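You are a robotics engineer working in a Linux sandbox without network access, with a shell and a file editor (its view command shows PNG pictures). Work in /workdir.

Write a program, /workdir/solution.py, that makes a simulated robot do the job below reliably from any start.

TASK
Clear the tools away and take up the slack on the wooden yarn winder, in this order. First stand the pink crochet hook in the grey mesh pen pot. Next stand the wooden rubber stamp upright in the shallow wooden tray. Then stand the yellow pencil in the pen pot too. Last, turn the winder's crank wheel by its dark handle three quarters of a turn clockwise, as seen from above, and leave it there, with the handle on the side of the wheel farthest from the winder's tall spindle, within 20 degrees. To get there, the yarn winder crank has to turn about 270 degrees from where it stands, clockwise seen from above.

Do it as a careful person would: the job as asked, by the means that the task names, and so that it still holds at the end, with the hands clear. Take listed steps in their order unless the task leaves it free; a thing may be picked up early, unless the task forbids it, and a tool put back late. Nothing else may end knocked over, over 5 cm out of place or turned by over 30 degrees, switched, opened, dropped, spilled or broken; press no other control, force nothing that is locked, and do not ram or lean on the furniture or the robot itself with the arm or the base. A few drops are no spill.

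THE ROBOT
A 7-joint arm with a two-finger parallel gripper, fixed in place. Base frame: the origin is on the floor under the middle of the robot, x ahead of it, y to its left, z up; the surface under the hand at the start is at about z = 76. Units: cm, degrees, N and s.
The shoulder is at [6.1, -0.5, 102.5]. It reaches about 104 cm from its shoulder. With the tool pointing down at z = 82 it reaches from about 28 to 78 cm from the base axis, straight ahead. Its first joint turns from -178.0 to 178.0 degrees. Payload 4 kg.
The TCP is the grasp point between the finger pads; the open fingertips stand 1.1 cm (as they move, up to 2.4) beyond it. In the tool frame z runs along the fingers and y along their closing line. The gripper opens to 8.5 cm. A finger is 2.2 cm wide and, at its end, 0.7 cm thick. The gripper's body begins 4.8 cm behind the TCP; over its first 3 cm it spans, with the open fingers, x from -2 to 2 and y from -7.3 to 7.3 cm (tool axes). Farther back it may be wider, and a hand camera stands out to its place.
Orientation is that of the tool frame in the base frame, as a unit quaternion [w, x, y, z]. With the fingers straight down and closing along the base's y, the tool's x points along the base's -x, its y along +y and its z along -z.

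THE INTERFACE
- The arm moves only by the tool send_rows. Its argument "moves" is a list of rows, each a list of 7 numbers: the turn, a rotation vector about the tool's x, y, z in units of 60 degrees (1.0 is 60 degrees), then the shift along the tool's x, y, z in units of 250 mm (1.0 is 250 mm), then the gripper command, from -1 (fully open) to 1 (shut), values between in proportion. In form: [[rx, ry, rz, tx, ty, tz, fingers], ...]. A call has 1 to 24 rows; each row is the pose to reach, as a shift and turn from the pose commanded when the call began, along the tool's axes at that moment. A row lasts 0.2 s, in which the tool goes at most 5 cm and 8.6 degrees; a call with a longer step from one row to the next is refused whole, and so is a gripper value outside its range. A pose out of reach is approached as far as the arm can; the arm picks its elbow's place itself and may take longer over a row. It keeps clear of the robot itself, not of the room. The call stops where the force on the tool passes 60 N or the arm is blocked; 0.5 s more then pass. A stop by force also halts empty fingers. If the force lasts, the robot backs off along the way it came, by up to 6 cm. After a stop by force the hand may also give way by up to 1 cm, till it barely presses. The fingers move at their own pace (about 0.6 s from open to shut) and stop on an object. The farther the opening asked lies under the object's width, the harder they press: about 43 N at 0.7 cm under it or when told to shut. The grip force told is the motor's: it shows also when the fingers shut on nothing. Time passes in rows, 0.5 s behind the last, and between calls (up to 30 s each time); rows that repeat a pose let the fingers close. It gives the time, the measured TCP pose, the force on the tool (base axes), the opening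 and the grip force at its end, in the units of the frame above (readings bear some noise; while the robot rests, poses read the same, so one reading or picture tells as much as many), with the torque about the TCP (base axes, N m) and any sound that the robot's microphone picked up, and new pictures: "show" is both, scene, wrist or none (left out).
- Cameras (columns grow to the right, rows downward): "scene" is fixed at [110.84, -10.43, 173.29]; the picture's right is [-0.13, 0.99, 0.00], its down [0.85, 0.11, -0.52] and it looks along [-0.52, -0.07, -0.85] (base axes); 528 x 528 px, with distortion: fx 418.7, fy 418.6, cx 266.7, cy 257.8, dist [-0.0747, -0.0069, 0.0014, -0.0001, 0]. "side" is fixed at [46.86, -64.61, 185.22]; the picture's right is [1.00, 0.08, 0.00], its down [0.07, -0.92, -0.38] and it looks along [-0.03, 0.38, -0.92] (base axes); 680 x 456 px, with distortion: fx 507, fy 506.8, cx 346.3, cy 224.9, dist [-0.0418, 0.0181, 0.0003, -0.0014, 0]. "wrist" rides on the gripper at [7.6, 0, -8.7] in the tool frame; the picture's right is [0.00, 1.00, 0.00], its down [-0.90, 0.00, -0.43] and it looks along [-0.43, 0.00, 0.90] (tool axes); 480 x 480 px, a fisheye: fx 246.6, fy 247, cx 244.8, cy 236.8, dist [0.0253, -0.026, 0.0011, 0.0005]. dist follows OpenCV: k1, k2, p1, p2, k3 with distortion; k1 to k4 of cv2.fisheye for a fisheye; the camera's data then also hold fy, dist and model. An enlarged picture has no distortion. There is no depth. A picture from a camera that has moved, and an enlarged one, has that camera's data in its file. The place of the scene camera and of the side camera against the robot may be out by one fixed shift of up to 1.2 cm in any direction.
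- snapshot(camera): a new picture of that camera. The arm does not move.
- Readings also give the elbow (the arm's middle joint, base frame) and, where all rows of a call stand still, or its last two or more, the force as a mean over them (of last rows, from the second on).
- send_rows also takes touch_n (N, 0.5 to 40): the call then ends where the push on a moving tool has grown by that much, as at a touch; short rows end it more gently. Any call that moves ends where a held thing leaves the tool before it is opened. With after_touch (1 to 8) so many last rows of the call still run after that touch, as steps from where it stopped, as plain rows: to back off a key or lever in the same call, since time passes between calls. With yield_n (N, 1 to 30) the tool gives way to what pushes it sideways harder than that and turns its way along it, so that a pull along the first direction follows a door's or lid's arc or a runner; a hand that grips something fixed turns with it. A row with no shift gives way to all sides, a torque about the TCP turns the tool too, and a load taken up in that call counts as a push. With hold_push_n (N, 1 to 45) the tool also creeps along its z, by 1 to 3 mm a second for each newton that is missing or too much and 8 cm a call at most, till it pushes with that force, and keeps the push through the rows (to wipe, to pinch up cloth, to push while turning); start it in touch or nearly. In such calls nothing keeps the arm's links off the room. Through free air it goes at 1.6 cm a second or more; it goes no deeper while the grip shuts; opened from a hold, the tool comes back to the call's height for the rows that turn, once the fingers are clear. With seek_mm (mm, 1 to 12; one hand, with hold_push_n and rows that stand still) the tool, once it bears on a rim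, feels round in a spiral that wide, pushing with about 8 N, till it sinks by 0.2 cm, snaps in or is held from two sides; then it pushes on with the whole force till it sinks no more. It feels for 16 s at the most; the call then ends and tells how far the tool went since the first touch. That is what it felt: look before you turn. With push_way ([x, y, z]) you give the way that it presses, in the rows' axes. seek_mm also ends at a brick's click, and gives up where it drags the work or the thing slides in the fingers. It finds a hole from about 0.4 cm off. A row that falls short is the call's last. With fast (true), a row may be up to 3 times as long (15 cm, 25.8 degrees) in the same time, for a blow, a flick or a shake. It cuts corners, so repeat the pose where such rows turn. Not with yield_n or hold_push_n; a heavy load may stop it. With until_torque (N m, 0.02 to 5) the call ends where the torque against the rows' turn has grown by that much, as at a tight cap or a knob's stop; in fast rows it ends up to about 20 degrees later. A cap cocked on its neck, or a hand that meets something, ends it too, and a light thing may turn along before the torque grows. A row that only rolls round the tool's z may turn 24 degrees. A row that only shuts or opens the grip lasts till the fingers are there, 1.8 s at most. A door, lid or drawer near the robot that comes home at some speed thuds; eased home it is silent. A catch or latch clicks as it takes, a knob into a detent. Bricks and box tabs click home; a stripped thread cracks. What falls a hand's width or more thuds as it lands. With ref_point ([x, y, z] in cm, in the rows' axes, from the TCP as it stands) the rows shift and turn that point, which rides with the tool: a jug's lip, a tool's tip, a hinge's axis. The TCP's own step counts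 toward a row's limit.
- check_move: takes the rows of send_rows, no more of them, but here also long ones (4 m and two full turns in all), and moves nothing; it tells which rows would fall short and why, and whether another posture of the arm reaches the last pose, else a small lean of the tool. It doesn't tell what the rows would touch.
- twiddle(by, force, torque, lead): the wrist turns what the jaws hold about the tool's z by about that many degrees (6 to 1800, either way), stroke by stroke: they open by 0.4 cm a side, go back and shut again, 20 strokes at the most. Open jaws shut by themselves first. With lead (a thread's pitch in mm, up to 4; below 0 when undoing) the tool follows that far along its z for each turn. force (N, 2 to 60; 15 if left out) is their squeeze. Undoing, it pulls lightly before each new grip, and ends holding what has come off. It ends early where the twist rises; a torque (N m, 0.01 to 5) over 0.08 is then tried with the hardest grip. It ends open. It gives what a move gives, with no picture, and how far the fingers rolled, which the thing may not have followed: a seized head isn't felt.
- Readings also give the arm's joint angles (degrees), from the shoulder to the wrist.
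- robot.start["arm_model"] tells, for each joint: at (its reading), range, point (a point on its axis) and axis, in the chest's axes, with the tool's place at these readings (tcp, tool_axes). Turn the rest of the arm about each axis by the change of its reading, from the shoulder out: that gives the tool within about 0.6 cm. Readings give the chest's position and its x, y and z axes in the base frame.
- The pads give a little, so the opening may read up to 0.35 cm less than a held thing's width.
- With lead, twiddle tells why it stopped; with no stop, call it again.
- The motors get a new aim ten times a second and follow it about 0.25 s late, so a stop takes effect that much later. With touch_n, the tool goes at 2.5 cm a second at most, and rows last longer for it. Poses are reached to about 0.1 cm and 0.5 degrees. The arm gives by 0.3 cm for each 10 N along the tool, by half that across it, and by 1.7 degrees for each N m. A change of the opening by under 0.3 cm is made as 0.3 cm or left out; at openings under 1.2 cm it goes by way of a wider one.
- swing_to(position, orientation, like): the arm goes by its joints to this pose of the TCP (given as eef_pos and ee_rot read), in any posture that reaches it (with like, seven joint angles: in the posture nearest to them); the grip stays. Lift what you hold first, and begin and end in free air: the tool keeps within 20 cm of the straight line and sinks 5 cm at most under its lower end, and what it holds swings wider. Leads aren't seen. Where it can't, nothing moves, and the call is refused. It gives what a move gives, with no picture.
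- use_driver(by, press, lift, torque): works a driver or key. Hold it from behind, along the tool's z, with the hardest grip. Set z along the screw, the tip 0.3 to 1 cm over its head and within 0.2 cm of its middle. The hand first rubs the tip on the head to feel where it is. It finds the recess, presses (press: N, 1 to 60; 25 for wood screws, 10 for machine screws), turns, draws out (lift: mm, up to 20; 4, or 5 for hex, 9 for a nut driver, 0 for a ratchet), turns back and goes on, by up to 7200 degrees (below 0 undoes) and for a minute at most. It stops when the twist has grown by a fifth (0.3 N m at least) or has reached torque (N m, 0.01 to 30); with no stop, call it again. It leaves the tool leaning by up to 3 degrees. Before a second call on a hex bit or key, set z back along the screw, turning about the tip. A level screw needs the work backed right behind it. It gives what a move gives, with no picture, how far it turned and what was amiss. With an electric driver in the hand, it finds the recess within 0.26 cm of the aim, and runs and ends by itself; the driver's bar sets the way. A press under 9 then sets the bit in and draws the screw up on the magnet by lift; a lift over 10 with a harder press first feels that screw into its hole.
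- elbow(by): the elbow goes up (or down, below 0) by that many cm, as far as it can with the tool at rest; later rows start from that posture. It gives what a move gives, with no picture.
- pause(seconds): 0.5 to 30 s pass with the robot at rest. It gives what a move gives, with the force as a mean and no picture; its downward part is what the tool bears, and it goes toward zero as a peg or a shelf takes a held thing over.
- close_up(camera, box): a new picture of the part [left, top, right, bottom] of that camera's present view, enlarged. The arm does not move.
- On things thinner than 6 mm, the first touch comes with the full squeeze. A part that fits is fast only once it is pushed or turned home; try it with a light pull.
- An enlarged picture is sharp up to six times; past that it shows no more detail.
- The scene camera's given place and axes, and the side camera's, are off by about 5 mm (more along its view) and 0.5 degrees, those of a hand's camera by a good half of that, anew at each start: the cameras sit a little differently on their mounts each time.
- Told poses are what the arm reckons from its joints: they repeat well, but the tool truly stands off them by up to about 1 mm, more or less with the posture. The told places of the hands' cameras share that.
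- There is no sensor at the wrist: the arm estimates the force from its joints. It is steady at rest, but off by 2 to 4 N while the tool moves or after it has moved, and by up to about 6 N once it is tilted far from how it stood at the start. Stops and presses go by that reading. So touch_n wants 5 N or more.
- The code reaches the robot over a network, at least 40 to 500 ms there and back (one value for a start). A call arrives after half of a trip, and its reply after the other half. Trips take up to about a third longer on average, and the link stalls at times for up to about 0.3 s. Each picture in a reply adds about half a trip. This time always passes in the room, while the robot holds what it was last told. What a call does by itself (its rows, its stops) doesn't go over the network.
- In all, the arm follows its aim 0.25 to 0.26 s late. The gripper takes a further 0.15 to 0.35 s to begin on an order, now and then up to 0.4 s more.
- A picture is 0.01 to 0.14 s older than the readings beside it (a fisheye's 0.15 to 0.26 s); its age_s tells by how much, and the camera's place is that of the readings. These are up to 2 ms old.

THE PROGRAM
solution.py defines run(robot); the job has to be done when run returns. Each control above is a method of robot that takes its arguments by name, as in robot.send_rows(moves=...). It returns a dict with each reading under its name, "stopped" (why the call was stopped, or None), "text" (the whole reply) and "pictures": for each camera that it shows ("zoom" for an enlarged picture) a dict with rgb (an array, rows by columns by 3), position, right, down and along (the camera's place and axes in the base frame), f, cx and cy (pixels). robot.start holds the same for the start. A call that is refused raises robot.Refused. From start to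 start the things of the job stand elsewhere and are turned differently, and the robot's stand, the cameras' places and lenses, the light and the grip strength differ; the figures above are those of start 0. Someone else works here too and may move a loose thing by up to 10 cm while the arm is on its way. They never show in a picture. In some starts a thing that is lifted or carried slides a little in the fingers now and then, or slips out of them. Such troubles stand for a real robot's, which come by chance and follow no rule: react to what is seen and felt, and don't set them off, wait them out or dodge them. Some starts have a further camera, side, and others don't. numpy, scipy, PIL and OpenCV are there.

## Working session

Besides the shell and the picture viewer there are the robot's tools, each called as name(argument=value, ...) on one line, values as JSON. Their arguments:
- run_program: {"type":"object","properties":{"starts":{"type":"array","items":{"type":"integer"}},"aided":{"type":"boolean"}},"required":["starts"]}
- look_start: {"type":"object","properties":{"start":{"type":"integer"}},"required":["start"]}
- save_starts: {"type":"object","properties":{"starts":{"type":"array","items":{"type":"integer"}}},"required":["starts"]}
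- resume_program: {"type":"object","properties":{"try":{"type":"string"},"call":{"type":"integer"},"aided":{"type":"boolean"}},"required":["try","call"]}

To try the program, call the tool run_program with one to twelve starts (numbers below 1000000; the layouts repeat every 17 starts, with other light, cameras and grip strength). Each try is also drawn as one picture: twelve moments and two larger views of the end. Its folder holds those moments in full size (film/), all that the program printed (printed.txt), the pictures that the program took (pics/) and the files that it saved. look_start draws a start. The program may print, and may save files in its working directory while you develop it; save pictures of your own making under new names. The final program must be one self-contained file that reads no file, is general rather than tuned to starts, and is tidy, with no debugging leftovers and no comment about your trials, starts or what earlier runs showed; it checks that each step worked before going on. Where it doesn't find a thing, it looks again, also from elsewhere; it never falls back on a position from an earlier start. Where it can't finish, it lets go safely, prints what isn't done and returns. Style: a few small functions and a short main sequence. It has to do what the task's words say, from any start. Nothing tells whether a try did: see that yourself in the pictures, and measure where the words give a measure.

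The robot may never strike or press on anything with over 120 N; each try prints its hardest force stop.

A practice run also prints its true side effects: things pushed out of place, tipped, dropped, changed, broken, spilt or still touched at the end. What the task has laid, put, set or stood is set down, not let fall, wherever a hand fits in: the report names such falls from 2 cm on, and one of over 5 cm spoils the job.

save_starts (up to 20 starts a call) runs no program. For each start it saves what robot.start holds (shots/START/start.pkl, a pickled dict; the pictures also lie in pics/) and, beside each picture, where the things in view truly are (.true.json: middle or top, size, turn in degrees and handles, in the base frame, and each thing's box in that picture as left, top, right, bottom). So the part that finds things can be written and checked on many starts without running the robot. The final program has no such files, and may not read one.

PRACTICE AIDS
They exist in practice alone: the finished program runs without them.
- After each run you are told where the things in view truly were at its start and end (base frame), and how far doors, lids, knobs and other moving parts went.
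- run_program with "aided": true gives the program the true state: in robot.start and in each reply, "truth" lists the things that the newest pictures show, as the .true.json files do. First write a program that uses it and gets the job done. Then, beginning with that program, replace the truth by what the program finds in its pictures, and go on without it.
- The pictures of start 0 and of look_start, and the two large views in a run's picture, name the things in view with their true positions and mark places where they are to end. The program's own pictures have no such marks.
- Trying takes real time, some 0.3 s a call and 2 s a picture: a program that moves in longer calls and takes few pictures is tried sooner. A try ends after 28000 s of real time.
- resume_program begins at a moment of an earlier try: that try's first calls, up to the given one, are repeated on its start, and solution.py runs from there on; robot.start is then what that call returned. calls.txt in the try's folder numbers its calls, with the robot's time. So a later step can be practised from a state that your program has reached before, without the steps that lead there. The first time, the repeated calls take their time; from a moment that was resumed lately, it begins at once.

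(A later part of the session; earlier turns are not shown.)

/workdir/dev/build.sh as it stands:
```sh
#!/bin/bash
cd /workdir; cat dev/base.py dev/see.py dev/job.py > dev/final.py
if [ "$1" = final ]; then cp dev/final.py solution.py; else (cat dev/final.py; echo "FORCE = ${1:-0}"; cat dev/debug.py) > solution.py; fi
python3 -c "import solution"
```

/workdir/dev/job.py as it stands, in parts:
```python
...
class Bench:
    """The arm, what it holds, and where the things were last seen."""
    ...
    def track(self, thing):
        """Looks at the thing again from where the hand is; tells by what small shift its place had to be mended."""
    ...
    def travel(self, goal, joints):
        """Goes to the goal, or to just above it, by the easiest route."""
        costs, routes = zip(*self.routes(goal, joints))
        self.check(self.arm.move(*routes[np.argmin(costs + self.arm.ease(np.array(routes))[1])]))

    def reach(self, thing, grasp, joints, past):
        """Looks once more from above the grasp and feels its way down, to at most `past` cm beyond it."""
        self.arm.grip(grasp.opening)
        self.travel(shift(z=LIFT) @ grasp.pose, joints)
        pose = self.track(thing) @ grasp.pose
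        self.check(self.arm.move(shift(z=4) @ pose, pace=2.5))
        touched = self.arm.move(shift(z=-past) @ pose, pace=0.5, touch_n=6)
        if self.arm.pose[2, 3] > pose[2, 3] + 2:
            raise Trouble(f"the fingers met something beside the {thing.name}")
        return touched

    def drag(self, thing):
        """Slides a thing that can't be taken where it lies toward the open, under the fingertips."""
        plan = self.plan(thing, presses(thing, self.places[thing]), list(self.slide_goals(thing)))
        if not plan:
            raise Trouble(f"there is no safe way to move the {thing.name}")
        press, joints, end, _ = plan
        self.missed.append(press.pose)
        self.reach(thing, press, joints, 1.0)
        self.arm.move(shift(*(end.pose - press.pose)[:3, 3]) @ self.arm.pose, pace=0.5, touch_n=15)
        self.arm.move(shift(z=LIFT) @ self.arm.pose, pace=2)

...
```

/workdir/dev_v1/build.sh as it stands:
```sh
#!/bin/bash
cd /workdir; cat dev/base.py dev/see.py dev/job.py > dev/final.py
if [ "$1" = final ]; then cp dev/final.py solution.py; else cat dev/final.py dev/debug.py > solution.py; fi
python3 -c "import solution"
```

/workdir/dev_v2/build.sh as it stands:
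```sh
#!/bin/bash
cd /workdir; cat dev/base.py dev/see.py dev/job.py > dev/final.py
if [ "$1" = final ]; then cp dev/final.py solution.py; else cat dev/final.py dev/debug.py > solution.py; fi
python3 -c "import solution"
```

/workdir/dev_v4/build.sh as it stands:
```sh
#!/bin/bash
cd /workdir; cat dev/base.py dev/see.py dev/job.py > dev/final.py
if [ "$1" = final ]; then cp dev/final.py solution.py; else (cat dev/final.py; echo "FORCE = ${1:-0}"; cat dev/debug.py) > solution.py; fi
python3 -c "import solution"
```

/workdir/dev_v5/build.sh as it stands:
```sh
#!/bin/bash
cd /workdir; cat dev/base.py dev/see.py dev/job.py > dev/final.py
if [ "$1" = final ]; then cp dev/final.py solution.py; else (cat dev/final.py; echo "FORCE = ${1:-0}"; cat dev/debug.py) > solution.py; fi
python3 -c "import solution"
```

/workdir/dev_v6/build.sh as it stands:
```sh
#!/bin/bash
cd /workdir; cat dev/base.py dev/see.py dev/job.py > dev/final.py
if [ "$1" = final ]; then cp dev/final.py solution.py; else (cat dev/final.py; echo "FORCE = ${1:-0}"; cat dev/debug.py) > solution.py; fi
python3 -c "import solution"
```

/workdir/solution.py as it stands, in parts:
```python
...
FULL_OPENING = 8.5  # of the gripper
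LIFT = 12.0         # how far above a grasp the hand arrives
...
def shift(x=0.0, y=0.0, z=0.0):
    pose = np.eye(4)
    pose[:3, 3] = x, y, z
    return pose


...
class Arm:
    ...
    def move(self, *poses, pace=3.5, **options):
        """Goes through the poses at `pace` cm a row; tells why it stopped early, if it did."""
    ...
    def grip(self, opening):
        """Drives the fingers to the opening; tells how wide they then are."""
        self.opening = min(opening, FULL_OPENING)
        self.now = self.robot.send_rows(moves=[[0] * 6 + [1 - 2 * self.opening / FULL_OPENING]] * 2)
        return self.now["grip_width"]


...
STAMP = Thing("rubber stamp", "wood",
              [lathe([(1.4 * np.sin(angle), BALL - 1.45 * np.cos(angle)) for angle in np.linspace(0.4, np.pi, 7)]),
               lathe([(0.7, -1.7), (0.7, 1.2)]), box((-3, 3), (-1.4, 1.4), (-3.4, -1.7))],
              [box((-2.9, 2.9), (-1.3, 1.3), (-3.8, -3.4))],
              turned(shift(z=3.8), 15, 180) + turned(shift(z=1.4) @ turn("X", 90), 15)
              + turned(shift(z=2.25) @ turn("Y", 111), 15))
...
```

```bash
cd /workdir && sed -n 1,36p runs/024_start51010/log.txt | cut -c1-200; cat dev/mont.py; grep -n "snapshot" runs/024_start51010/calls.txt | head -40
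```

```text
     search yarn winder 0.69 [73.07 24.19 76.  ] yaw 91 up 1.0 err [ 0.57 -0.31] (6.4s)
     find_handle 0.83 88.8 (0.1s)
     find_handle 0.00 156.2 (0.1s)
     search yarn winder 0.78 [71.47 24.32 76.  ] yaw 90 up 1.0 err [-1.03 -0.18] (4.6s)
     find_handle 0.67 87.3 (0.1s)
     find_handle 0.14 -75.9 (0.1s)
     search tray 0.78 [43.31 74.09 76.  ] yaw 95 up 1.0 err [ 0.41 -0.31] (3.9s)
     search tray 0.74 [41.57 74.64 76.  ] yaw 94 up 1.0 err [-1.33  0.24] (2.6s)
     search pen pot 0.75 [48.75 52.23 76.  ] yaw -2 up 1.0 err [0.35 0.13] (1.4s)
     search pen pot 0.68 [47.45 52.1  76.  ] yaw 3 up 1.0 err [-0.95 -0.  ] (0.7s)
     search gift box 0.78 [86.41 47.49 76.  ] yaw 19 up 1.0 err [0 0] (1.0s)
     search gift box 0.50 [86.22 46.8  76.  ] yaw 1 up 1.0 err [0 0] (0.6s)
     search crochet hook 0.16 [49.25 50.1  76.3 ] yaw 83 up 1.0 err [ 0.95 -3.1 ] (1.1s)
     search crochet hook 0.58 [45.52 54.   76.3 ] yaw 114 up 1.0 err [-2.78  0.8 ] (0.5s)
     search pencil 0.84 [36.07 26.6  76.4 ] yaw 52 up 1.0 err [0.47 0.3 ] (1.8s)
     search pencil 0.35 [31.85 22.66 76.4 ] yaw 52 up 1.0 err [-3.75 -3.64] (0.8s)
     search rubber stamp 0.34 [52.72 61.79 78.25] yaw 95 up -0.4 err [-1.18  0.19] (1.9s)
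     search rubber stamp 0.44 [52.77 61.53 77.4 ] yaw -29 up 0.0 err [-1.13 -0.07] (0.8s)
1 send_ 184.3 [65.86, 30.3, 102.32] F [0.8, 0.8, -0.3] w 8.48 0.1 q [22, 47, -16, 42, 13, 82, -7]  
3 snapshot wrist
     search yarn winder 0.65 [72.25 24.21 76.  ] yaw 90 up 1.0 err [-0.25 -0.29] (2.4s)
     find_handle 0.71 89.4 (0.1s)
     find_handle 0.25 91.3 (0.1s)
4 send_ 191.2 [44.64, 47.74, 102.36] F [1.5, 0.7, -1.4] w 8.48 0.0 q [42, 38, -20, 60, 15, 75, -13]  
5 swing 193.1 [44.57, 47.74, 102.43] F [1.3, -0.1, -1.0] w 8.48 0.0 q [50, 36, -2, 60, 2, 74, -5]  
7 snapshot wrist
     search pen pot 0.89 [48.29 52.03 76.  ] yaw -0 up 1.0 err [-0.11 -0.07] (1.0s)
     find_standing crochet hook 1 0.79 [48.02 53.32 82.84] err [-0.28  0.12] (0.9s)
8 send_ 198.3 [45.95, 34.75, 102.31] F [1.2, 0.1, -0.4] w 8.48 0.0 q [42, 24, 1, 81, 1, 64, -5]  
10 snapshot wrist
     find_standing crochet hook 2 0.69 [48.05 53.25 82.8 ] err [-0.25  0.05] (2.0s)
11 send_ 204.6 [37.81, 64.87, 100.84] F [0.2, -0.4, -1.4] w 8.48 0.0 q [63, 46, -5, 46, 6, 68, -7]  
13 snapshot wrist
     search tray 0.69 [42.71 74.27 76.  ] yaw 94 up 1.0 err [-0.19 -0.13] (2.3s)
14 send_ 210.1 [46.42, 54.41, 100.9] F [1.0, 0.5, -0.7] w 8.48 0.0 q [53, 38, -2, 62, 3, 60, -6]  
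16 snapshot wrist
import sys,cv2,numpy as np
def mont(out,files,cols=3,size=500):
    ims=[]
    for f in files:
        im=cv2.imread(f) if isinstance(f,str) else f
        k=size/max(im.shape[:2]); im=cv2.resize(im,None,fx=k,fy=k,interpolation=cv2.INTER_AREA if k<1 else cv2.INTER_CUBIC)
        c=np.zeros((size,size,3),np.uint8); c[:im.shape[0],:im.shape[1]]=im[:size,:size]; ims.append(c)
    while len(ims)%cols: ims.append(ims[0]*0)
    cv2.imwrite(out,np.vstack([np.hstack(ims[i:i+cols]) for i in range(0,len(ims),cols)]))
if __name__=='__main__': mont(sys.argv[1],sys.argv[4:],int(sys.argv[2]),int(sys.argv[3]))
4:4 39.3 s snapshot
7:7 46.1 s snapshot
10:10 51.6 s snapshot
14:14 61.8 s snapshot
20:20 70.6 s snapshot
23:23 77.4 s snapshot
27:27 82.8 s snapshot
34:34 98.8 s snapshot
37:37 104.2 s snapshot
40:40 111.1 s snapshot
43:43 118.1 s snapshot
47:47 130.2 s snapshot
55:55 145.0 s snapshot
59:59 151.8 s snapshot
60:60 152.2 s snapshot
61:61 152.6 s snapshot
64:64 185.9 s snapshot
68:68 194.6 s snapshot
71:71 199.8 s snapshot
74:74 206.1 s snapshot
77:77 211.6 s snapshot
80:80 224.1 s snapshot
84:84 246.1 s snapshot
88:88 251.8 s snapshot
91:91 257.9 s snapshot
94:94 269.1 s snapshot
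98:98 290.4 s snapshot
113:113 328.8 s snapshot
116:116 335.0 s snapshot
119:119 344.3 s snapshot
123:123 361.6 s snapshot
135:135 387.6 s snapshot
138:138 392.5 s snapshot
141:141 409.2 s snapshot
144:144 415.3 s snapshot
149:149 430.6 s snapshot
155:155 439.4 s snapshot
158:158 446.3 s snapshot
162:162 451.7 s snapshot
169:169 467.5 s snapshot
```

View /workdir/runs/024_start51010/pics/107_wrist.png

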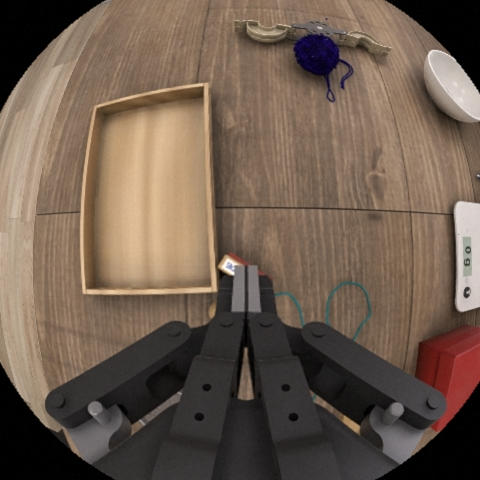

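```bash
cd /workdir && python3 - <<'E'
s=open('dev/job.py').read()
s=s.replace('''        self.arm.grip(grasp.opening)
        self.travel(shift(z=LIFT) @ grasp.pose, joints)
        pose = self.track(thing) @ grasp.pose
''','''        self.arm.grip(grasp.opening or FULL_OPENING)
        self.travel(shift(z=LIFT) @ grasp.pose, joints)
        pose = self.track(thing) @ grasp.pose
        if not grasp.opening:
            self.arm.grip(0)
''')
open('dev/job.py','w').write(s)
E
dev/build.sh
cat >> solution.py <<'E'

_plan0 = Bench.plan
_left = [2]
def _plan(self, thing, grasps, goals):
    grasps = list(grasps)
    if thing is STAMP and grasps and grasps[0].opening and _left[0]:
        _left[0] -= 1
        return None
    return _plan0(self, thing, grasps, goals)
Bench.plan = _plan
E
```

```text
(no output)
```

resume_program(try="022_start51010", call=57, aided=true)

```text
start 51010: the program ran to its end; ended at 945 s after 277 calls; force stops 0; side effects: none; picture: runs/025_start51010/film.png
truly, at the start (base frame, cm): crochet hook middle [33.1, 45.8, 76.3], turned 167.0 degrees; pot top [48.4, 52.2, 76.4], turned -85.0 degrees; rubber stamp middle [62.9, 40.6, 79.8], turned 99.0 degrees; wooden tray top [42.9, 74.4, 76.3], turned -86.0 degrees; pencil middle [35.6, 26.3, 76.4], turned 52.0 degrees; yarn winder crank middle [72.1, 24.5, 79.4], turned to 0.0 degrees (shut 0.0, open 360.0); pen pot middle [48.4, 52.2, 80.9], turned -85.0 degrees; index card middle [52.5, 39.5, 76.1], turned -87.0 degrees; wooden tray middle [42.9, 74.4, 77.5], turned -86.0 degrees; ink pad middle [56.5, 25.0, 76.8], turned -90.0 degrees
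truly, at the end (base frame, cm): crochet hook middle [48.3, 53.1, 82.7], turned 96.0 degrees; pot top [48.4, 52.0, 76.4], turned -85.0 degrees; rubber stamp middle [43.1, 74.5, 80.2], turned -85.0 degrees; wooden tray top [42.9, 74.4, 76.3], turned -86.0 degrees; pencil middle [49.2, 53.7, 83.7], turned 98.0 degrees; yarn winder crank middle [72.5, 24.1, 79.4], turned to 264.7 degrees (shut 0.0, open 360.0); yarn winder spindle middle [72.5, 36.5, 83.0], turned to 794.2 degrees (shut 0.0, open 360.0); loose yarn middle [67.5, 45.4, 79.4]; ink pad middle [56.5, 25.0, 76.8], turned -90.0 degrees; index card middle [52.5, 39.5, 76.1], turned -87.0 degrees; box lid middle [86.5, 47.5, 83.1], turned -86.0 degrees; gift box middle [86.5, 47.5, 80.1], turned -86.0 degrees; pen pot middle [48.4, 52.0, 80.9], turned -85.0 degrees; desk lamp middle [99.5, 39.4, 98.8], turned -165.0 degrees; desk lamp switch middle [96.9, 31.2, 78.2], slid to -0.0 (shut 0.0, open 0.2); kitchen scale tare button middle [88.9, 59.5, 77.9], slid to -0.0 (shut 0.0, open 0.2)
truly, parts that move: yarn winder crank turns from 0 (shut) to 360 (open) degrees: 0 at the start, -0.1 to 264.7 on the way, 264.7 at the end; yarn winder spindle turns from 0 (shut) to 360 (open) degrees: 0 at the start, -0.2 to 794.2 on the way, 794.2 at the end; desk lamp switch slides from 0 (shut) to 2 (open) mm: -0 at the start, -0 to -0 on the way, -0 at the end; kitchen scale tare button slides from 0 (shut) to 2 (open) mm: -0 at the start, -0 to -0 on the way, -0 at the end; cream second upper arch turns from 0 (shut) to 180 (open) degrees: 168 at the start, 168 to 168 on the way, 168 at the end; cream second lower arch turns from 0 (shut) to 180 (open) degrees: 168 at the start, 168 to 168 on the way, 168 at the end
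Done.
```

```bash
cd /workdir && python3 dev/summ.py 025; sed -n 40,100p runs/025_start51010/log.txt | grep -v snapshot | cut -c1-230
```

```text
== runs/025_start51010
17:plan NO PLAN 24:grip 0.0 25.2N 27:MOVED rubber stamp [53.9, 61.6, 77.4] -> [54.1 61.2 77.4] 148.0 90 28:drag dragged 36:plan NO PLAN 43:grip 0.0 27.6N 45:grip 0.0 24.6N 46:grip 0.0 28.3N 46:MOVED rubber stamp [54.1, 61.2, 77.4] -> [54.4 61. 77.4] 146.0 90 47:drag dragged 55:plan NO PLAN 62:grip 0.0 27.9N 65:MOVED rubber stamp [54.4, 61.1, 77.4] -> [54.6 60.8 77.4] 146.0 90 66:drag dragged 74:plan NO PLAN 81:grip 0.0 25.6N 85:drag dragged 93:plan NO PLAN 100:grip 0.0 25.4N 103:MOVED rubber stamp [54.9, 60.7, 77.4] -> [55.2 60.2 77.4] 145.0 90 104:drag dragged 112:plan NO PLAN 119:grip 0.0 27.7N 123:drag dragged 131:plan NO PLAN 138:grip 0.0 24.9N 141:MOVED rubber stamp [55.3, 60.2, 77.4] -> [55.9 59. 77.4] 144.0 90 142:drag dragged 159:grip 2.38 35.0N 160:grip 2.11 34.4N 160:hand[0.  0.  0.3] 106 [85.1, 90.6] 162:MOVED rubber stamp [40.5, 42.1, 78.1] -> [40.9 42.1 77.4] 76.0 90 DOWN
 180:grip 2.84 34.9N 181:hand[0.1 0.  0.5] 64 [91.1, 100.3] DOWN
 190:see rubber stamp 0.42 err[ 0.01 -0.17] 207:grip 0.76 34.6N 210:grip 0.63 33.9N 210:hand[-0.1 -0.1  0.3] 73 [89.5, 106.1] 218:MOVED pencil [49.2, 53.6, 84.5] -> [49.2 53.7 83.7] 98.0 61 DOWN
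 234:grip 1.91 17.6N crank -0.1 235:grip 1.88 21.3N crank 62.0 crank 62.1 245:grip 1.91 17.3N crank 62.2 crank 126.4 crank 126.7 256:grip 1.85 17.8N crank 126.8 crank 197.1 crank 197.2 267:grip 1.91 18.9N crank 201.0 crank 264.6 crank 264.7 note Done.
     find_tumbled 0.51 [53.73 61.45 77.72] yaw -33 z [-0.54 -0.84 -0.02] err [-0.17 -0.15] (11.7s)
     plan NO PLAN (0.2s)
     plan [55.13 63.37 81.77] head 41 lean 30 roll 0 w None cost 0.30 q [ 44.  62.  -0.  31. -23.  67.  51.] -> [59.37 59.12 81.77] head 45 lean 30 roll 0 cost 1.71 q [ 39.  63.  -0.  29. -24.  70.  55.] (0.5s)
20 send_ 237.3 [52.41, 42.23, 102.43] F [1.8, 0.1, -0.6] w 8.48 0.0 q [43, 38, 1, 56, 0, 75, -3]  
21 send_ 239.9 [55.28, 63.35, 93.62] F [1.3, -0.2, -0.8] w 8.48 0.0 q [40, 64, -18, 29, -4, 66, 46]  
     track rubber stamp 0.58 moved 0.1 err [-0.14 -0.1 ] (0.2s)
24 send_ 243.9 [55.3, 63.31, 93.66] F [1.9, -0.4, -0.4] w 0.0 25.2 q [40, 64, -18, 30, -4, 66, 45]  
25 send_ 245.6 [55.15, 63.44, 85.88] F [1.8, -1.4, -0.9] w 0.0 24.5 q [39, 66, -19, 38, -4, 55, 48]  
26 send_ 248.9 [55.15, 63.48, 81.37] F [0.4, 0.1, 0.1] w 0.0 24.6 q [38, 69, -20, 41, -4, 50, 50] stopped in row 11: the force on the tool changed by as much as was asked; the commanded pose now lies on the row's line, as far alon
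27 send_ 252.2 [59.33, 59.19, 81.32] F [1.9, 0.0, 0.5] w 0.0 24.8 q [33, 70, -21, 40, -5, 52, 55]  
      MOVED rubber stamp [53.9, 61.6, 77.4] -> [54.1 61.2 77.4] 148.0 90
28 send_ 254.4 [59.42, 59.18, 93.33] F [1.3, -0.4, -0.8] w 0.0 25.2 q [35, 64, -20, 29, -4, 68, 50]  
     drag dragged (2.2s)
29 send_ 256.0 [59.42, 59.21, 93.32] F [0.3, 0.1, -0.2] w 2.48 0.0 q [35, 65, -20, 28, -5, 68, 50]  
30 send_ 258.4 [37.34, 65.02, 100.83] F [0.7, -0.5, -0.9] w 2.48 0.0 q [64, 46, -3, 47, 4, 67, -6]  
     search tray 0.71 [42.76 74.28 76.  ] yaw 94 up 1.0 err [-0.14 -0.12] (2.4s)
33 send_ 264.2 [47.28, 54.48, 100.79] F [2.1, -0.3, -0.6] w 2.48 0.0 q [53, 39, -1, 60, 2, 60, -6]  
     search rubber stamp 0.54 [54.02 61.15 77.4 ] yaw -32 up 0.0 err [-0.08 -0.05] (7.6s)
36 send_ 275.1 [52.6, 41.91, 102.44] F [2.2, 0.8, -0.3] w 2.48 0.0 q [42, 38, 1, 57, 0, 75, -4]  
     find_tumbled 0.52 [54.02 61.15 77.48] yaw -32 z [-0.53 -0.85 -0.04] err [-0.08 -0.05] (12.3s)
     plan NO PLAN (0.2s)
     plan [55.05 63.65 81.61] head -34 lean 30 roll 0 w None cost 0.30 q [ 60.  62.  -0.  30.  23.  67. -51.] -> [60.25 60.65 81.61] head -30 lean 30 roll -0 cost 1.93 q [ 55.  63.  -0.  29.  21.  66. -45.] (0.6s)
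39 send_ 294.2 [52.62, 41.97, 102.41] F [1.1, -0.2, -0.5] w 8.51 0.1 q [43, 38, 1, 57, 0, 75, -4]  
40 send_ 296.4 [55.0, 63.63, 93.6] F [2.6, -1.1, -1.0] w 8.51 0.0 q [64, 62, 15, 31, 8, 66, -46]  
     track rubber stamp 0.60 moved 0.2 err [-0.25 -0.02] (0.2s)
43 send_ 300.3 [55.01, 63.62, 93.58] F [1.6, -1.1, -0.6] w 0.0 27.6 q [64, 62, 15, 31, 8, 65, -46]  
44 send_ 301.9 [54.89, 63.66, 85.6] F [1.0, -1.2, 0.4] w 0.0 27.9 q [65, 65, 16, 40, 8, 55, -50]  
45 send_ 304.9 [54.93, 63.72, 81.37] F [1.2, 0.0, -0.7] w 0.0 24.6 q [65, 68, 16, 42, 9, 50, -52] stopped in row 10: the force on the tool changed by as much as was asked; the commanded pose now lies on the row's line, as far alon
46 send_ 308.2 [60.14, 60.74, 81.34] F [0.6, -0.8, -0.1] w 0.0 28.3 q [59, 68, 14, 40, 8, 49, -46]  
      MOVED rubber stamp [54.1, 61.2, 77.4] -> [54.4 61.  77.4] 146.0 90
47 send_ 310.5 [60.14, 60.73, 93.31] F [3.0, -0.8, -1.8] w 0.0 27.8 q [58, 63, 13, 30, 8, 65, -41]  
     drag dragged (2.2s)
48 send_ 312.1 [60.12, 60.74, 93.35] F [3.1, -0.9, -1.4] w 2.48 0.1 q [58, 63, 13, 30, 8, 65, -41]  
49 send_ 315.1 [37.55, 65.05, 100.84] F [2.2, -1.1, -0.6] w 2.48 0.1 q [63, 46, -4, 47, 5, 67, -7]  
     search tray 0.70 [42.74 74.25 76.  ] yaw 94 up 1.0 err [-0.16 -0.15] (2.2s)
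52 send_ 321.0 [47.55, 54.22, 100.94] F [1.3, 0.3, -0.1] w 2.48 0.0 q [52, 39, -2, 60, 3, 61, -5]  
     search rubber stamp 0.55 [54.2 61.  77.4] yaw -33 up 0.0 err [-0.2  0. ] (8.1s)
55 send_ 332.4 [52.58, 41.65, 102.3] F [1.2, -0.2, -1.6] w 2.48 0.2 q [42, 38, 0, 57, 1, 75, -4]  
     find_tumbled 0.52 [54.2 61.  77.5] yaw -33 z [-0.55 -0.83 -0.05] err [-0.2  0. ] (12.5s)
     plan NO PLAN (0.7s)
     plan [55.08 63.6  81.7 ] head -139 lean -30 roll 0 w None cost 0.30 q [  44.   63.   -0.   30.  -23.   67. -129.] -> [59.33 59.36 81.7 ] head -135 lean -30 roll 0 cost 1.61 q [  39.   63.   -0.   28.  -24.   70. -125.] (0.7s)
58 send_ 352.8 [52.58, 41.71, 102.37] F [1.3, 0.3, 0.4] w 8.51 0.0 q [42, 38, 0, 57, 1, 75, -4]  
59 send_ 357.9 [55.16, 63.65, 93.74] F [1.6, -0.5, -0.7] w 8.51 0.1 q [47, 63, 11, 29, -33, 70, -127]  
     track rubber stamp 0.52 moved 0.1 err [-0.28  0.06] (0.3s)
62 send_ 361.8 [55.17, 63.64, 93.76] F [1.2, -0.3, 0.2] w 0.0 27.9 q [47, 63, 11, 29, -33, 70, -127]  
63 send_ 363.6 [55.01, 63.72, 85.63] F [2.0, -0.8, -0.4] w 0.0 27.7 q [47, 65, 9, 39, -35, 58, -121]  
64 send_ 366.7 [55.05, 63.69, 81.4] F [1.7, -1.1, 0.4] w 0.0 28.0 q [47, 67, 8, 42, -36, 53, -117] stopped in row 10: the force on the tool changed by as much as was asked; the commanded pose now lies on the row's line, as far alo
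65 send_ 370.2 [59.31, 59.39, 81.44] F [1.8, -0.1, -0.8] w 0.0 27.6 q [42, 68, 7, 40, -36, 56, -114]  
      MOVED rubber stamp [54.4, 61.1, 77.4] -> [54.6 60.8 77.4] 146.0 90
66 send_ 372.4 [59.31, 59.4, 93.42] F [2.2, -0.3, -0.9] w 0.0 27.8 q [42, 63, 9, 29, -33, 70, -122]  
     drag dragged (2.4s)
67 send_ 374.1 [59.32, 59.42, 93.4] F [2.2, -0.4, -0.8] w 2.48 0.0 q [42, 63, 9, 29, -33, 70, -122]  
```

```bash
cd /workdir && python3 - <<'E'
s=open('dev/job.py').read()
s=s.replace('''        self.reach(thing, press, joints, 1.0)
''','''        self.reach(thing, press, joints, 1.0)
        self.arm.move(shift(z=-0.3) @ self.arm.pose)
''')
open('dev/job.py','w').write(s)
E
cat > dev/force_drag.py <<'E'

_plan0 = Bench.plan
_left = [1]
def _plan(self, thing, grasps, goals):
    grasps = list(grasps)
    if thing is STAMP and grasps and grasps[0].opening and _left[0]:
        _left[0] -= 1
        return None
    return _plan0(self, thing, grasps, goals)
Bench.plan = _plan
E
dev/build.sh; cat dev/force_drag.py >> solution.py
```

```text
(no output)
```

resume_program(try="022_start51010", call=57, aided=true)

```text
start 51010: the program ran to its end; ended at 575 s after 162 calls; force stops 0; side effects: none; picture: runs/026_start51010/film.png
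truly, at the start (base frame, cm): crochet hook middle [33.1, 45.8, 76.3], turned 167.0 degrees; pot top [48.4, 52.2, 76.4], turned -85.0 degrees; rubber stamp middle [62.9, 40.6, 79.8], turned 99.0 degrees; wooden tray top [42.9, 74.4, 76.3], turned -86.0 degrees; pencil middle [35.6, 26.3, 76.4], turned 52.0 degrees; yarn winder crank middle [72.1, 24.5, 79.4], turned to 0.0 degrees (shut 0.0, open 360.0); pen pot middle [48.4, 52.2, 80.9], turned -85.0 degrees; index card middle [52.5, 39.5, 76.1], turned -87.0 degrees; wooden tray middle [42.9, 74.4, 77.5], turned -86.0 degrees; ink pad middle [56.5, 25.0, 76.8], turned -90.0 degrees
truly, at the end (base frame, cm): crochet hook middle [48.3, 53.0, 82.7], turned 96.0 degrees; pot top [48.4, 51.9, 76.4], turned -85.0 degrees; rubber stamp middle [43.0, 74.0, 80.2], turned -77.0 degrees; wooden tray top [42.9, 74.4, 76.3], turned -86.0 degrees; pencil middle [49.3, 53.7, 83.7], turned 102.0 degrees; yarn winder crank middle [72.6, 24.1, 79.4], turned to 263.3 degrees (shut 0.0, open 360.0); yarn winder spindle middle [72.5, 36.5, 83.0], turned to 790.0 degrees (shut 0.0, open 360.0); loose yarn middle [68.0, 44.9, 79.4]; ink pad middle [56.5, 25.0, 76.8], turned -90.0 degrees; index card middle [52.5, 39.5, 76.1], turned -87.0 degrees; box lid middle [86.5, 47.5, 83.1], turned -86.0 degrees; gift box middle [86.5, 47.5, 80.1], turned -86.0 degrees; pen pot middle [48.4, 51.9, 80.9], turned -85.0 degrees; desk lamp middle [99.5, 39.4, 98.8], turned -165.0 degrees; desk lamp switch middle [96.9, 31.2, 78.2], slid to -0.0 (shut 0.0, open 0.2); kitchen scale tare button middle [88.9, 59.5, 77.9], slid to -0.0 (shut 0.0, open 0.2)
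truly, parts that move: yarn winder crank turns from 0 (shut) to 360 (open) degrees: 0 at the start, -0.7 to 263.4 on the way, 263.3 at the end; yarn winder spindle turns from 0 (shut) to 360 (open) degrees: 0 at the start, -2.1 to 790.1 on the way, 790 at the end; desk lamp switch slides from 0 (shut) to 2 (open) mm: -0 at the start, -0 to -0 on the way, -0 at the end; kitchen scale tare button slides from 0 (shut) to 2 (open) mm: -0 at the start, -0 to -0 on the way, -0 at the end; cream second upper arch turns from 0 (shut) to 180 (open) degrees: 168 at the start, 168 to 168 on the way, 168 at the end; cream second lower arch turns from 0 (shut) to 180 (open) degrees: 168 at the start, 168 to 168 on the way, 168 at the end
Done.
```

```bash
cd /workdir && python3 dev/summ.py 026; sed -n 40,70p runs/026_start51010/log.txt | grep -v snapshot | cut -c1-200
```

```text
== runs/026_start51010
17:plan NO PLAN 24:grip 0.0 25.0N 28:MOVED rubber stamp [53.9, 61.6, 77.4] -> [58.1 57.5 77.4] 148.0 90 29:drag dragged 46:grip 2.24 35.4N 46:MOVED rubber stamp [58.1, 57.4, 77.4] -> [58.1 57.2 77.7] 153.0 98 47:grip 2.11 34.9N 47:hand[0.2 0.1 0.2] 103 [81.1, 86.4] 49:MOVED rubber stamp [36.9, 44.2, 78.0] -> [36.9 44.5 77.4] -127.0 90 DOWN
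 67:grip 2.87 34.7N 68:hand[0.2 0.1 0.1] 5 [79.4, 87.4] DOWN
 76:see rubber stamp 0.43 err[-0.14 -0.09] 92:grip 0.76 34.4N 95:hand[ 0.5 -0.3  0.2] 70 [88.4, 104.8] 103:MOVED pencil [49.4, 53.3, 84.6] -> [49.3 53.7 83.7] 102.0 64 DOWN
 119:grip 1.91 17.6N crank -0.7 crank 57.5 crank 58.5 130:grip 1.88 18.1N crank 58.4 crank 125.5 crank 125.7 141:grip 1.85 18.3N crank 126.6 crank 198.3 crank 198.4 152:grip 1.91 17.6N crank 201.4 153:grip 1.91 21.0N crank 263.4 crank 263.3 note Done.
     find_tumbled 0.50 [53.78 61.51 77.51] yaw -32 z [-0.53 -0.84 -0.06] err [-0.12 -0.09] (11.0s)
     plan NO PLAN (0.2s)
     plan [55.33 63.63 81.67] head 41 lean 30 roll 0 w None cost 0.30 q [ 44.  63.  -0.  29. -23.  68.  51.] -> [59.57 59.39 81.67] head 45 lean 30 roll 0 cost 1.70 q [ 39.  64.  -0.  27. -24.  71.  5
20 send_ 239.0 [52.47, 42.17, 102.29] F [1.6, 0.2, -0.7] w 8.48 0.1 q [42, 38, 0, 57, 0, 75, -4]  
21 send_ 241.4 [55.31, 63.72, 93.7] F [1.1, -1.1, -0.1] w 8.48 0.0 q [40, 65, -19, 27, -4, 67, 46]  
     track rubber stamp 0.55 moved 0.1 err [-0.13 -0.15] (0.2s)
24 send_ 245.4 [55.31, 63.67, 93.66] F [1.2, 0.2, -0.9] w 0.0 25.0 q [40, 64, -19, 28, -4, 67, 46]  
25 send_ 247.0 [55.34, 63.61, 85.77] F [0.7, -0.6, 0.1] w 0.0 25.4 q [39, 67, -19, 38, -4, 55, 48]  
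26 send_ 250.2 [55.33, 63.57, 81.38] F [1.4, 0.2, 0.5] w 0.0 24.9 q [38, 70, -20, 40, -4, 51, 50] stopped in row 11: the force on the tool changed by as much as was asked; the commanded pose now lies 
27 send_ 251.2 [55.36, 63.58, 81.38] F [0.9, -0.4, 3.1] w 0.0 24.9 q [38, 70, -20, 40, -4, 51, 50]  
28 send_ 254.5 [59.55, 59.45, 81.39] F [0.0, 0.9, 2.9] w 0.0 25.4 q [33, 71, -22, 38, -4, 53, 55]  
      MOVED rubber stamp [53.9, 61.6, 77.4] -> [58.1 57.5 77.4] 148.0 90
29 send_ 256.7 [59.54, 59.31, 93.08] F [1.9, -0.2, -0.1] w 0.0 24.7 q [35, 65, -21, 28, -4, 68, 51]  
     drag dragged (2.1s)
30 send_ 258.3 [59.53, 59.33, 93.07] F [1.7, -0.2, 0.1] w 2.48 0.1 q [35, 65, -21, 28, -4, 68, 51]  
31 send_ 260.5 [37.55, 65.02, 100.92] F [2.6, -1.3, -1.5] w 2.48 0.3 q [64, 46, -3, 47, 5, 67, -7]  
     search tray 0.72 [42.79 74.18 76.  ] yaw 94 up 1.0 err [-0.11 -0.22] (2.1s)
34 send_ 266.1 [47.34, 54.4, 100.9] F [1.0, -1.2, -0.3] w 2.48 0.0 q [52, 40, -2, 60, 3, 61, -6]  
     search rubber stamp 0.56 [57.95 57.32 77.4 ] yaw -32 up 0.0 err [-0.15 -0.08] (9.4s)
37 send_ 279.2 [55.22, 38.24, 102.41] F [0.6, -0.2, -0.4] w 2.48 0.1 q [38, 37, 1, 58, 0, 74, -3]  
     find_tumbled 0.53 [57.9  57.33 77.64] yaw -32 z [-0.53 -0.85 -0.02] err [-0.2  -0.07] (11.8s)
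     plan [60.88 58.09 79.44] head -72 lean 15 roll -16 w 2.1 cost 3.07 q [ 52.  67.  -0.  20.  14.  75. -83.] -> [36.33 47.1  79.44] head -0 lean 15 roll -16 cost 3.51 q [ 65.  33.  26.  95. -43.  48
40 send_ 295.8 [55.27, 38.24, 102.34] F [0.5, -0.2, -0.5] w 4.29 0.1 q [38, 38, 1, 58, 0, 74, -3]  
41 send_ 298.7 [60.89, 58.04, 91.43] F [1.6, -0.2, -1.6] w 4.29 0.1 q [54, 68, 18, 19, -5, 76, -80]  
     track rubber stamp 0.39 moved 0.1 err [-0.25  0.02] (0.2s)
44 send_ 302.1 [60.84, 58.22, 83.39] F [2.0, 0.2, -1.5] w 4.29 0.1 q [56, 69, 18, 32, -4, 62, -81]  
```

```bash
cd /workdir && dev/build.sh final && cat dev/t_plan.py | head -60 && OMP_NUM_THREADS=1 timeout 550 python3 dev/t_plan.py "range(17)" 2>&1 | cut -c1-220
```

```text
import sys,os,time; sys.path.insert(0,'dev')
from lib import *; from truth import *
from multiprocessing import Pool
cv2.setNumThreads(1)
np.set_printoptions(precision=2,suppress=True,linewidth=200)
class R: pass
def hp(P): return f"r {np.hypot(*P[:2,3]):.0f} head {wrap(azimuth(P[:3,1])-90-azimuth(P[:3,3])+180):4.0f} lean {np.degrees(np.arcsin(P[2,0])):3.0f} roll {np.degrees(np.arcsin(P[2,1])):3.0f}"
def bench_for(s):
    r=R(); r.start=start(s); b=Bench.__new__(Bench); b.robot=r; b.arm=Arm(r); b.places={}; b.missed=[]; b.load=None; b.cameras=['scene','side']
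    T=truth(s); o,W=wframe(s)
    P=np.eye(4); P[:3,:3]=W; P[:3,3]=o
    b.places[WINDER]=P; b.places[GIFT]=P@shift(23,-14)
    b.places[POT]=shift(*T['pot_top']['top'][:2],76)
    b.places[TRAY]=shift(*T['wooden tray_top']['top'][:2],76)@turn('Z',T['wooden tray_top']['yaw'])
    b.picture=r.start['pictures']['scene']
    for th,k in((HOOK,'crochet hook'),(PENCIL,'pencil'),(STAMP,'rubber stamp')):
        b.places[th]=shift(*T[k]['centre'])@turn('Z',T[k]['yaw'])
    if T['rubber stamp']['tilt']>45:
        p=search(r.start['pictures']['side'],STAMP,T['rubber stamp']['centre'],8,[(WINDER,P)])[1]; p[:2,3]=T['rubber stamp']['centre'][:2]; b.places[STAMP]=p
    return b,T
def simulate(b,th,gr,go):
    t=time.time()
    P=b.places[th]
    goals=pot_goals(th,b.places[POT]) if th is not STAMP else tray_goals(b.places[TRAY])+([] if P[2,2]>.9 else b.aside_goals(th))
    plan=b.plan(th,gr(th,P),goals)
    if not plan:
        plan=b.plan(th,presses(th,P),list(b.slide_goals(th)))
        if not plan: raise Trouble('no way')
        g,j,e,j2=plan; d=(e.pose-g.pose)[:3,3]; b.places[th]=shift(*d)@P
        return True,f'       DRAG {next(b.rank([g],th))[0]:.1f} {hp(g.pose)} by {d[:2].round()} {e.cost:.1f} | route'
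    g,j,e,j2=plan
    c1=next(b.rank([g],th))[0]; c0=g.cost; held=np.linalg.inv(g.pose)@b.places[th]; c2=next(b.rank([e],th,held))[0]
    b.load=Load(th,held,g.opening,P,j,None); b.places.pop(th)
    b.arm.now={**b.arm.now,'eef_pos':g.pose[:3,3],'ee_rot':Rotation.from_matrix(g.pose[:3,:3]).as_quat(scalar_first=True),'joint angles':j}; b.arm.opening=0
    t1=time.time(); costs,routes=zip(*b.routes(e.pose,j2)); st=b.arm.ease(np.array(routes))[1]; i=np.argmin(costs+st)
    H=np.array([(p@held)[2,3]-76 for p in routes[i]])
    b.load=None; b.places[th]=e.pose@held
    back=shift(z=11)@e.pose@shift(z=-3)
    b.arm.now={**b.arm.now,'eef_pos':back[:3,3],'ee_rot':Rotation.from_matrix(back[:3,:3]).as_quat(scalar_first=True),'joint angles':j2}; b.arm.opening=3
    spot=b.middle(th)
    options = [Option(abs(lean - 10) / 100 + abs(yaw) / 200, hand_pose((*spot[:2], TABLE), azimuth(spot) + yaw, lean, at=(1.5, 0, 27)), 3) for yaw in (0, 30, -30) for lean in (0, 10, 20, 30, 40, 50)]
    _,o,j3=next(b.rank(options)); costs3,routes3=zip(*b.routes(o.pose,j3)); st3=b.arm.ease(np.array(routes3))[1]; st3=st3[np.argmin(costs3+st3)]
    return e.cost>=3, f'{th.name[-6:]:6s} {c0:.1f}/{c1:.1f} {hp(g.pose)} w{g.width} | {c2:.1f} {hp(e.pose)} | route {i} {st[i]:.1f} h {H[::5].round().astype(int)} back {st3:.1f}'
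def one(s):
    b,T=bench_for(s); out=[]
    for th,gr,go in((HOOK,stick_grasps,pot_goals),(STAMP,stamp_grasps,tray_goals),(PENCIL,stick_grasps,pot_goals)):
        try:
            for k in range(3):
                again,line=simulate(b,th,gr,go); out.append(f'{s:2d} '+line)
                if not again: break
        except Trouble as e: out.append(f'{s} {e}')
    return '\n'.join(out)
if __name__=='__main__':
    with Pool(2) as P:
        for l in P.imap(one,eval(sys.argv[1])): print(l,flush=True)
 0 t hook 0.0/0.7 r 56 head  165 lean  25 roll   0 w0.75 | 0.3 r 81 head -138 lean -45 roll   0 | route 1 0.3 h [ 6  8  9  9 11 19 19] back 0.0
 0  stamp 0.1/0.3 r 64 head  -50 lean  30 roll   0 w2.8 | 0.1 r 85 head  -28 lean  30 roll   0 | route 2 0.0 h [ 9 18 15  8 20 20  8] back 0.0
 0 pencil 0.5/0.7 r 59 head   53 lean  25 roll   0 w0.75 | 1.3 r 82 head -127 lean -55 roll   0 | route 6 0.0 h [ 7  7  8 10 12 20 25] back 0.0
 1 t hook 0.0/0.7 r 52 head -166 lean  25 roll   0 w0.75 | 0.3 r 83 head  145 lean -45 roll   0 | route 1 0.4 h [ 6  8  8  9 11 19 19] back 0.0
 1  stamp 0.1/0.2 r 66 head   66 lean  30 roll   0 w2.8 | 0.1 r 79 head   34 lean  30 roll   0 | route 1 0.0 h [ 8  8  8 15  9  9  8] back 0.0
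 1 pencil 0.1/0.2 r 50 head  114 lean  25 roll   0 w0.75 | 1.3 r 83 head  134 lean -55 roll   0 | route 0 0.1 h [ 7  7  7 10 12 20 25] back 0.0
 2 t hook 0.1/0.5 r 49 head -177 lean  25 roll   0 w0.75 | 0.4 r 93 head -166 lean -45 roll   0 | route 2 0.3 h [ 6  7  9 10 10 16 19] back 0.1
 2  stamp 0.2/0.3 r 70 head  -68 lean  45 roll   0 w2.8 | 0.1 r 91 head  -36 lean  45 roll   0 | route 8 0.0 h [7 7 7 7 9 9 7] back 0.1
 2 pencil 0.1/0.2 r 57 head  -65 lean  25 roll   0 w0.75 | 1.4 r 93 head -155 lean -55 roll   0 | route 0 0.1 h [ 7  7  7 10 12 20 25] back 0.0
 3 t hook 0.0/0.4 r 42 head  152 lean  25 roll   0 w0.75 | 0.3 r 54 head -109 lean -45 roll   0 | route 2 0.1 h [ 6  7  7  8  9 18 19] back 0.0
 3  stamp 0.1/0.2 r 82 head  -26 lean  30 roll   0 w2.8 | 0.1 r 77 head  -47 lean  30 roll   0 | route 2 0.0 h [13  8  8  8  9  9  8] back 0.0
 3 pencil 0.3/2.7 r 36 head    7 lean  15 roll   0 w0.75 | 1.4 r 53 head -119 lean -65 roll   0 | route 0 1.5 h [ 7  7  7 15 19 25 25] back 0.1
 4 t hook 0.0/0.3 r 43 head   70 lean  25 roll   0 w0.75 | 0.3 r 64 head  124 lean -45 roll   0 | route 6 0.2 h [ 6  6  6  8 10 19 19] back 0.0
 4  stamp 0.3/0.7 r 84 head   54 lean  60 roll   0 w2.8 | 0.2 r 88 head   41 lean  60 roll   0 | route 2 0.1 h [17 14 13  8  8  9  9] back 0.1
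 4 pencil 0.0/0.2 r 49 head  157 lean  25 roll   0 w0.75 | 1.0 r 62 head  -87 lean -45 roll   0 | route 1 0.2 h [ 7  7  9 11 12 20 25] back 0.2
 5 t hook 0.1/0.8 r 49 head  -28 lean  25 roll   0 w0.75 | 0.3 r 71 head  131 lean -45 roll   0 | route 8 0.4 h [ 6  6  7  8  9 19 19] back 0.0
 5  stamp 0.1/0.2 r 74 head   61 lean  30 roll   0 w2.8 | 0.1 r 80 head   41 lean  30 roll   0 | route 4 0.1 h [ 8 15 15  8  8  9  8] back 0.0
 5 pencil 0.3/0.4 r 46 head  122 lean  25 roll   0 w0.75 | 1.3 r 69 head  -91 lean -45 roll   0 | route 1 0.5 h [ 7  7  9 11 12 20 24] back 0.5
 6 t hook 0.0/0.1 r 47 head  -88 lean  25 roll   0 w0.75 | 0.3 r 49 head -103 lean -45 roll   0 | route 2 0.0 h [ 6  7  9 10 14 19 19] back 0.1
 6  stamp 0.1/0.3 r 84 head  -15 lean  30 roll   0 w2.8 | 0.1 r 84 head  -24 lean  30 roll   0 | route 2 0.1 h [ 9 17 15  7  9  9  7] back 0.0
 6 pencil 0.0/0.6 r 54 head  155 lean  25 roll   0 w0.75 | 0.8 r 48 head   99 lean -45 roll   0 | route 6 0.4 h [ 7  7  7  9 18 20 24] back 0.0
 7 t hook 0.5/0.9 r 50 head  156 lean  25 roll   0 w0.75 | 0.3 r 73 head -132 lean -45 roll   0 | route 2 0.1 h [ 6  7  7  8  9 18 19] back 0.0
 7  stamp 0.2/0.3 r 76 head  -61 lean  45 roll   0 w2.8 | 0.1 r 91 head  -23 lean  45 roll   0 | route 2 0.1 h [ 8  8  8  9 10  9  8] back 0.1
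 7 pencil 0.7/1.0 r 51 head   16 lean  15 roll   0 w0.75 | 1.4 r 73 head -121 lean -65 roll   0 | route 6 0.2 h [ 7  7  7  9 19 20 25] back 0.0
 8 t hook 0.0/0.1 r 49 head -135 lean  25 roll   0 w0.75 | 0.4 r 49 head -103 lean -45 roll   0 | route 0 0.1 h [ 6  6  6  8 11 19 19] back 0.0
 8  stamp 0.1/0.1 r 77 head  -13 lean  15 roll   0 w2.8 | 0.1 r 77 head  -14 lean  15 roll   0 | route 0 0.0 h [8 8 8 8 9 9 8] back 0.0
 8 pencil 0.3/0.6 r 51 head  144 lean  25 roll   0 w0.75 | 0.7 r 48 head  100 lean -45 roll   0 | route 6 0.2 h [14  7  7  9 11 20 25] back 0.1
 9 t hook 0.1/0.6 r 46 head -177 lean  25 roll   0 w0.75 | 0.3 r 70 head  130 lean -45 roll   0 | route 0 0.4 h [ 6  6  6  9 10 19 19] back 0.0
 9  stamp 0.1/0.2 r 64 head   72 lean  30 roll   0 w2.8 | 0.1 r 82 head   37 lean  30 roll   0 | route 2 0.0 h [ 8 20 20 16  8  9  8] back 0.0
 9 pencil 0.3/0.5 r 48 head  147 lean  25 roll   0 w0.75 | 1.2 r 69 head  -91 lean -45 roll   0 | route 2 0.5 h [ 7  7  7  8 10 19 25] back 0.4
10 t hook 0.3/0.5 r 55 head  -72 lean  25 roll   0 w0.75 | 0.4 r 71 head  133 lean -45 roll   0 | route 8 0.1 h [ 6  6  7  8  9 18 19] back 0.0
10  stamp 0.1/0.3 r 75 head   47 lean  30 roll   0 w2.8 | 0.1 r 85 head   15 lean  30 roll   0 | route 4 0.1 h [8 8 8 8 9 9 8] back 0.0
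10 pencil 0.0/0.5 r 50 head -166 lean  25 roll   0 w0.75 | 1.3 r 72 head  122 lean -55 roll   0 | route 7 0.3 h [ 7  8  9 10 12 20 25] back 0.0
11 t hook 0.5/1.3 r 45 head    6 lean  15 roll   0 w0.75 | 0.6 r 41 head   92 lean -65 roll   0 | route 2 0.5 h [ 6  7  8  9 16 19 19] back 0.4
11  stamp 0.1/0.2 r 70 head   47 lean  15 roll   0 w2.8 | 0.1 r 72 head   34 lean  15 roll   0 | route 1 0.0 h [8 8 8 8 8 9 8] back 0.0
11 pencil 0.4/1.3 r 53 head -159 lean  35 roll   0 w0.75 | 1.2 r 42 head  -88 lean -35 roll   0 | route 0 0.4 h [ 7  7  7  9 14 26 26] back 0.1
12 t hook 0.1/0.2 r 49 head  131 lean  25 roll   0 w0.75 | 0.3 r 59 head  117 lean -45 roll   0 | route 6 0.1 h [ 6  6  6  8 10 19 19] back 0.0
12  stamp 0.1/0.2 r 82 head   33 lean  30 roll   0 w2.8 | 0.1 r 77 head   39 lean  30 roll   0 | route 1 0.0 h [ 9 14 13  7  7  9  7] back 0.1
12 pencil 0.1/0.3 r 41 head  171 lean  25 roll   0 w0.75 | 0.9 r 57 head  -85 lean -45 roll   0 | route 7 0.2 h [ 7  8  9 10 12 20 24] back 0.1
13 t hook 0.0/0.6 r 51 head -167 lean  25 roll   0 w0.75 | 0.4 r 69 head  139 lean -45 roll   0 | route 1 0.3 h [ 6  8  8  9 11 19 19] back 0.0
13  stamp 0.1/0.2 r 70 head   55 lean  30 roll   0 w2.8 | 0.1 r 83 head   29 lean  30 roll   0 | route 4 0.0 h [7 7 7 7 9 9 8] back 0.0
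13 pencil 0.3/0.5 r 59 head  159 lean  15 roll   0 w0.75 | 1.4 r 70 head  128 lean -65 roll   0 | route 6 0.2 h [ 7  7  7 10 12 20 25] back 0.0
14 t hook 0.0/0.6 r 48 head  -40 lean  25 roll   0 w0.75 | 0.3 r 77 head -132 lean -45 roll   0 | route 0 0.4 h [ 6  6  7  9 15 19 19] back 0.0
14  stamp 0.9/1.0 r 75 head   16 lean  15 roll   0 w2.1 | 3.6 r 65 head  -35 lean  15 roll   0 | route 0 0.0 h [17  9  9  9  9  9 14] back 0.0
14  stamp 0.2/0.3 r 64 head -115 lean -30 roll   0 w2.8 | 0.1 r 86 head  -48 lean  60 roll   4 | route 7 0.1 h [14 16 16 15  8  8  8] back 0.0
14 pencil 0.2/0.5 r 47 head  141 lean  25 roll   0 w0.75 | 1.3 r 77 head -121 lean -55 roll   0 | route 2 0.1 h [ 7  7  7  8  9 19 25] back 0.1
15 t hook 0.6/1.1 r 45 head -174 lean  15 roll   0 w0.75 | 0.5 r 58 head  119 lean -65 roll  -0 | route 8 0.6 h [ 6  7  8  9 10 19 19] back 0.0
15  stamp 0.1/0.2 r 69 head   62 lean  30 roll   0 w2.8 | 0.1 r 79 head   38 lean  30 roll   0 | route 0 0.0 h [7 7 8 9 9 8 7] back 0.0
15 pencil 0.5/0.8 r 44 head -141 lean  35 roll   0 w0.75 | 1.5 r 57 head  -81 lean -35 roll   0 | route 2 0.7 h [ 7  8  9 10 11 20 26] back 0.2
16 t hook 0.0/0.4 r 50 head -129 lean  25 roll   0 w0.75 | 0.3 r 73 head  131 lean -45 roll   0 | route 2 0.1 h [ 6  7  7 14 17 18 19] back 0.0
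16  stamp 0.1/0.2 r 68 head   67 lean  30 roll   0 w2.8 | 0.1 r 80 head   36 lean  30 roll   0 | route 4 0.0 h [ 8  8  8 12 15  9  8] back 0.0
16 pencil 0.3/0.6 r 47 head -162 lean  25 roll   0 w0.75 | 1.3 r 74 head  120 lean -55 roll   0 | route 1 0.1 h [ 7  8  9 10 12 20 25] back 0.1
```

```bash
cd /workdir && cp -r dev dev_v7a && dev/build.sh 7
```

```text
(no output)
```

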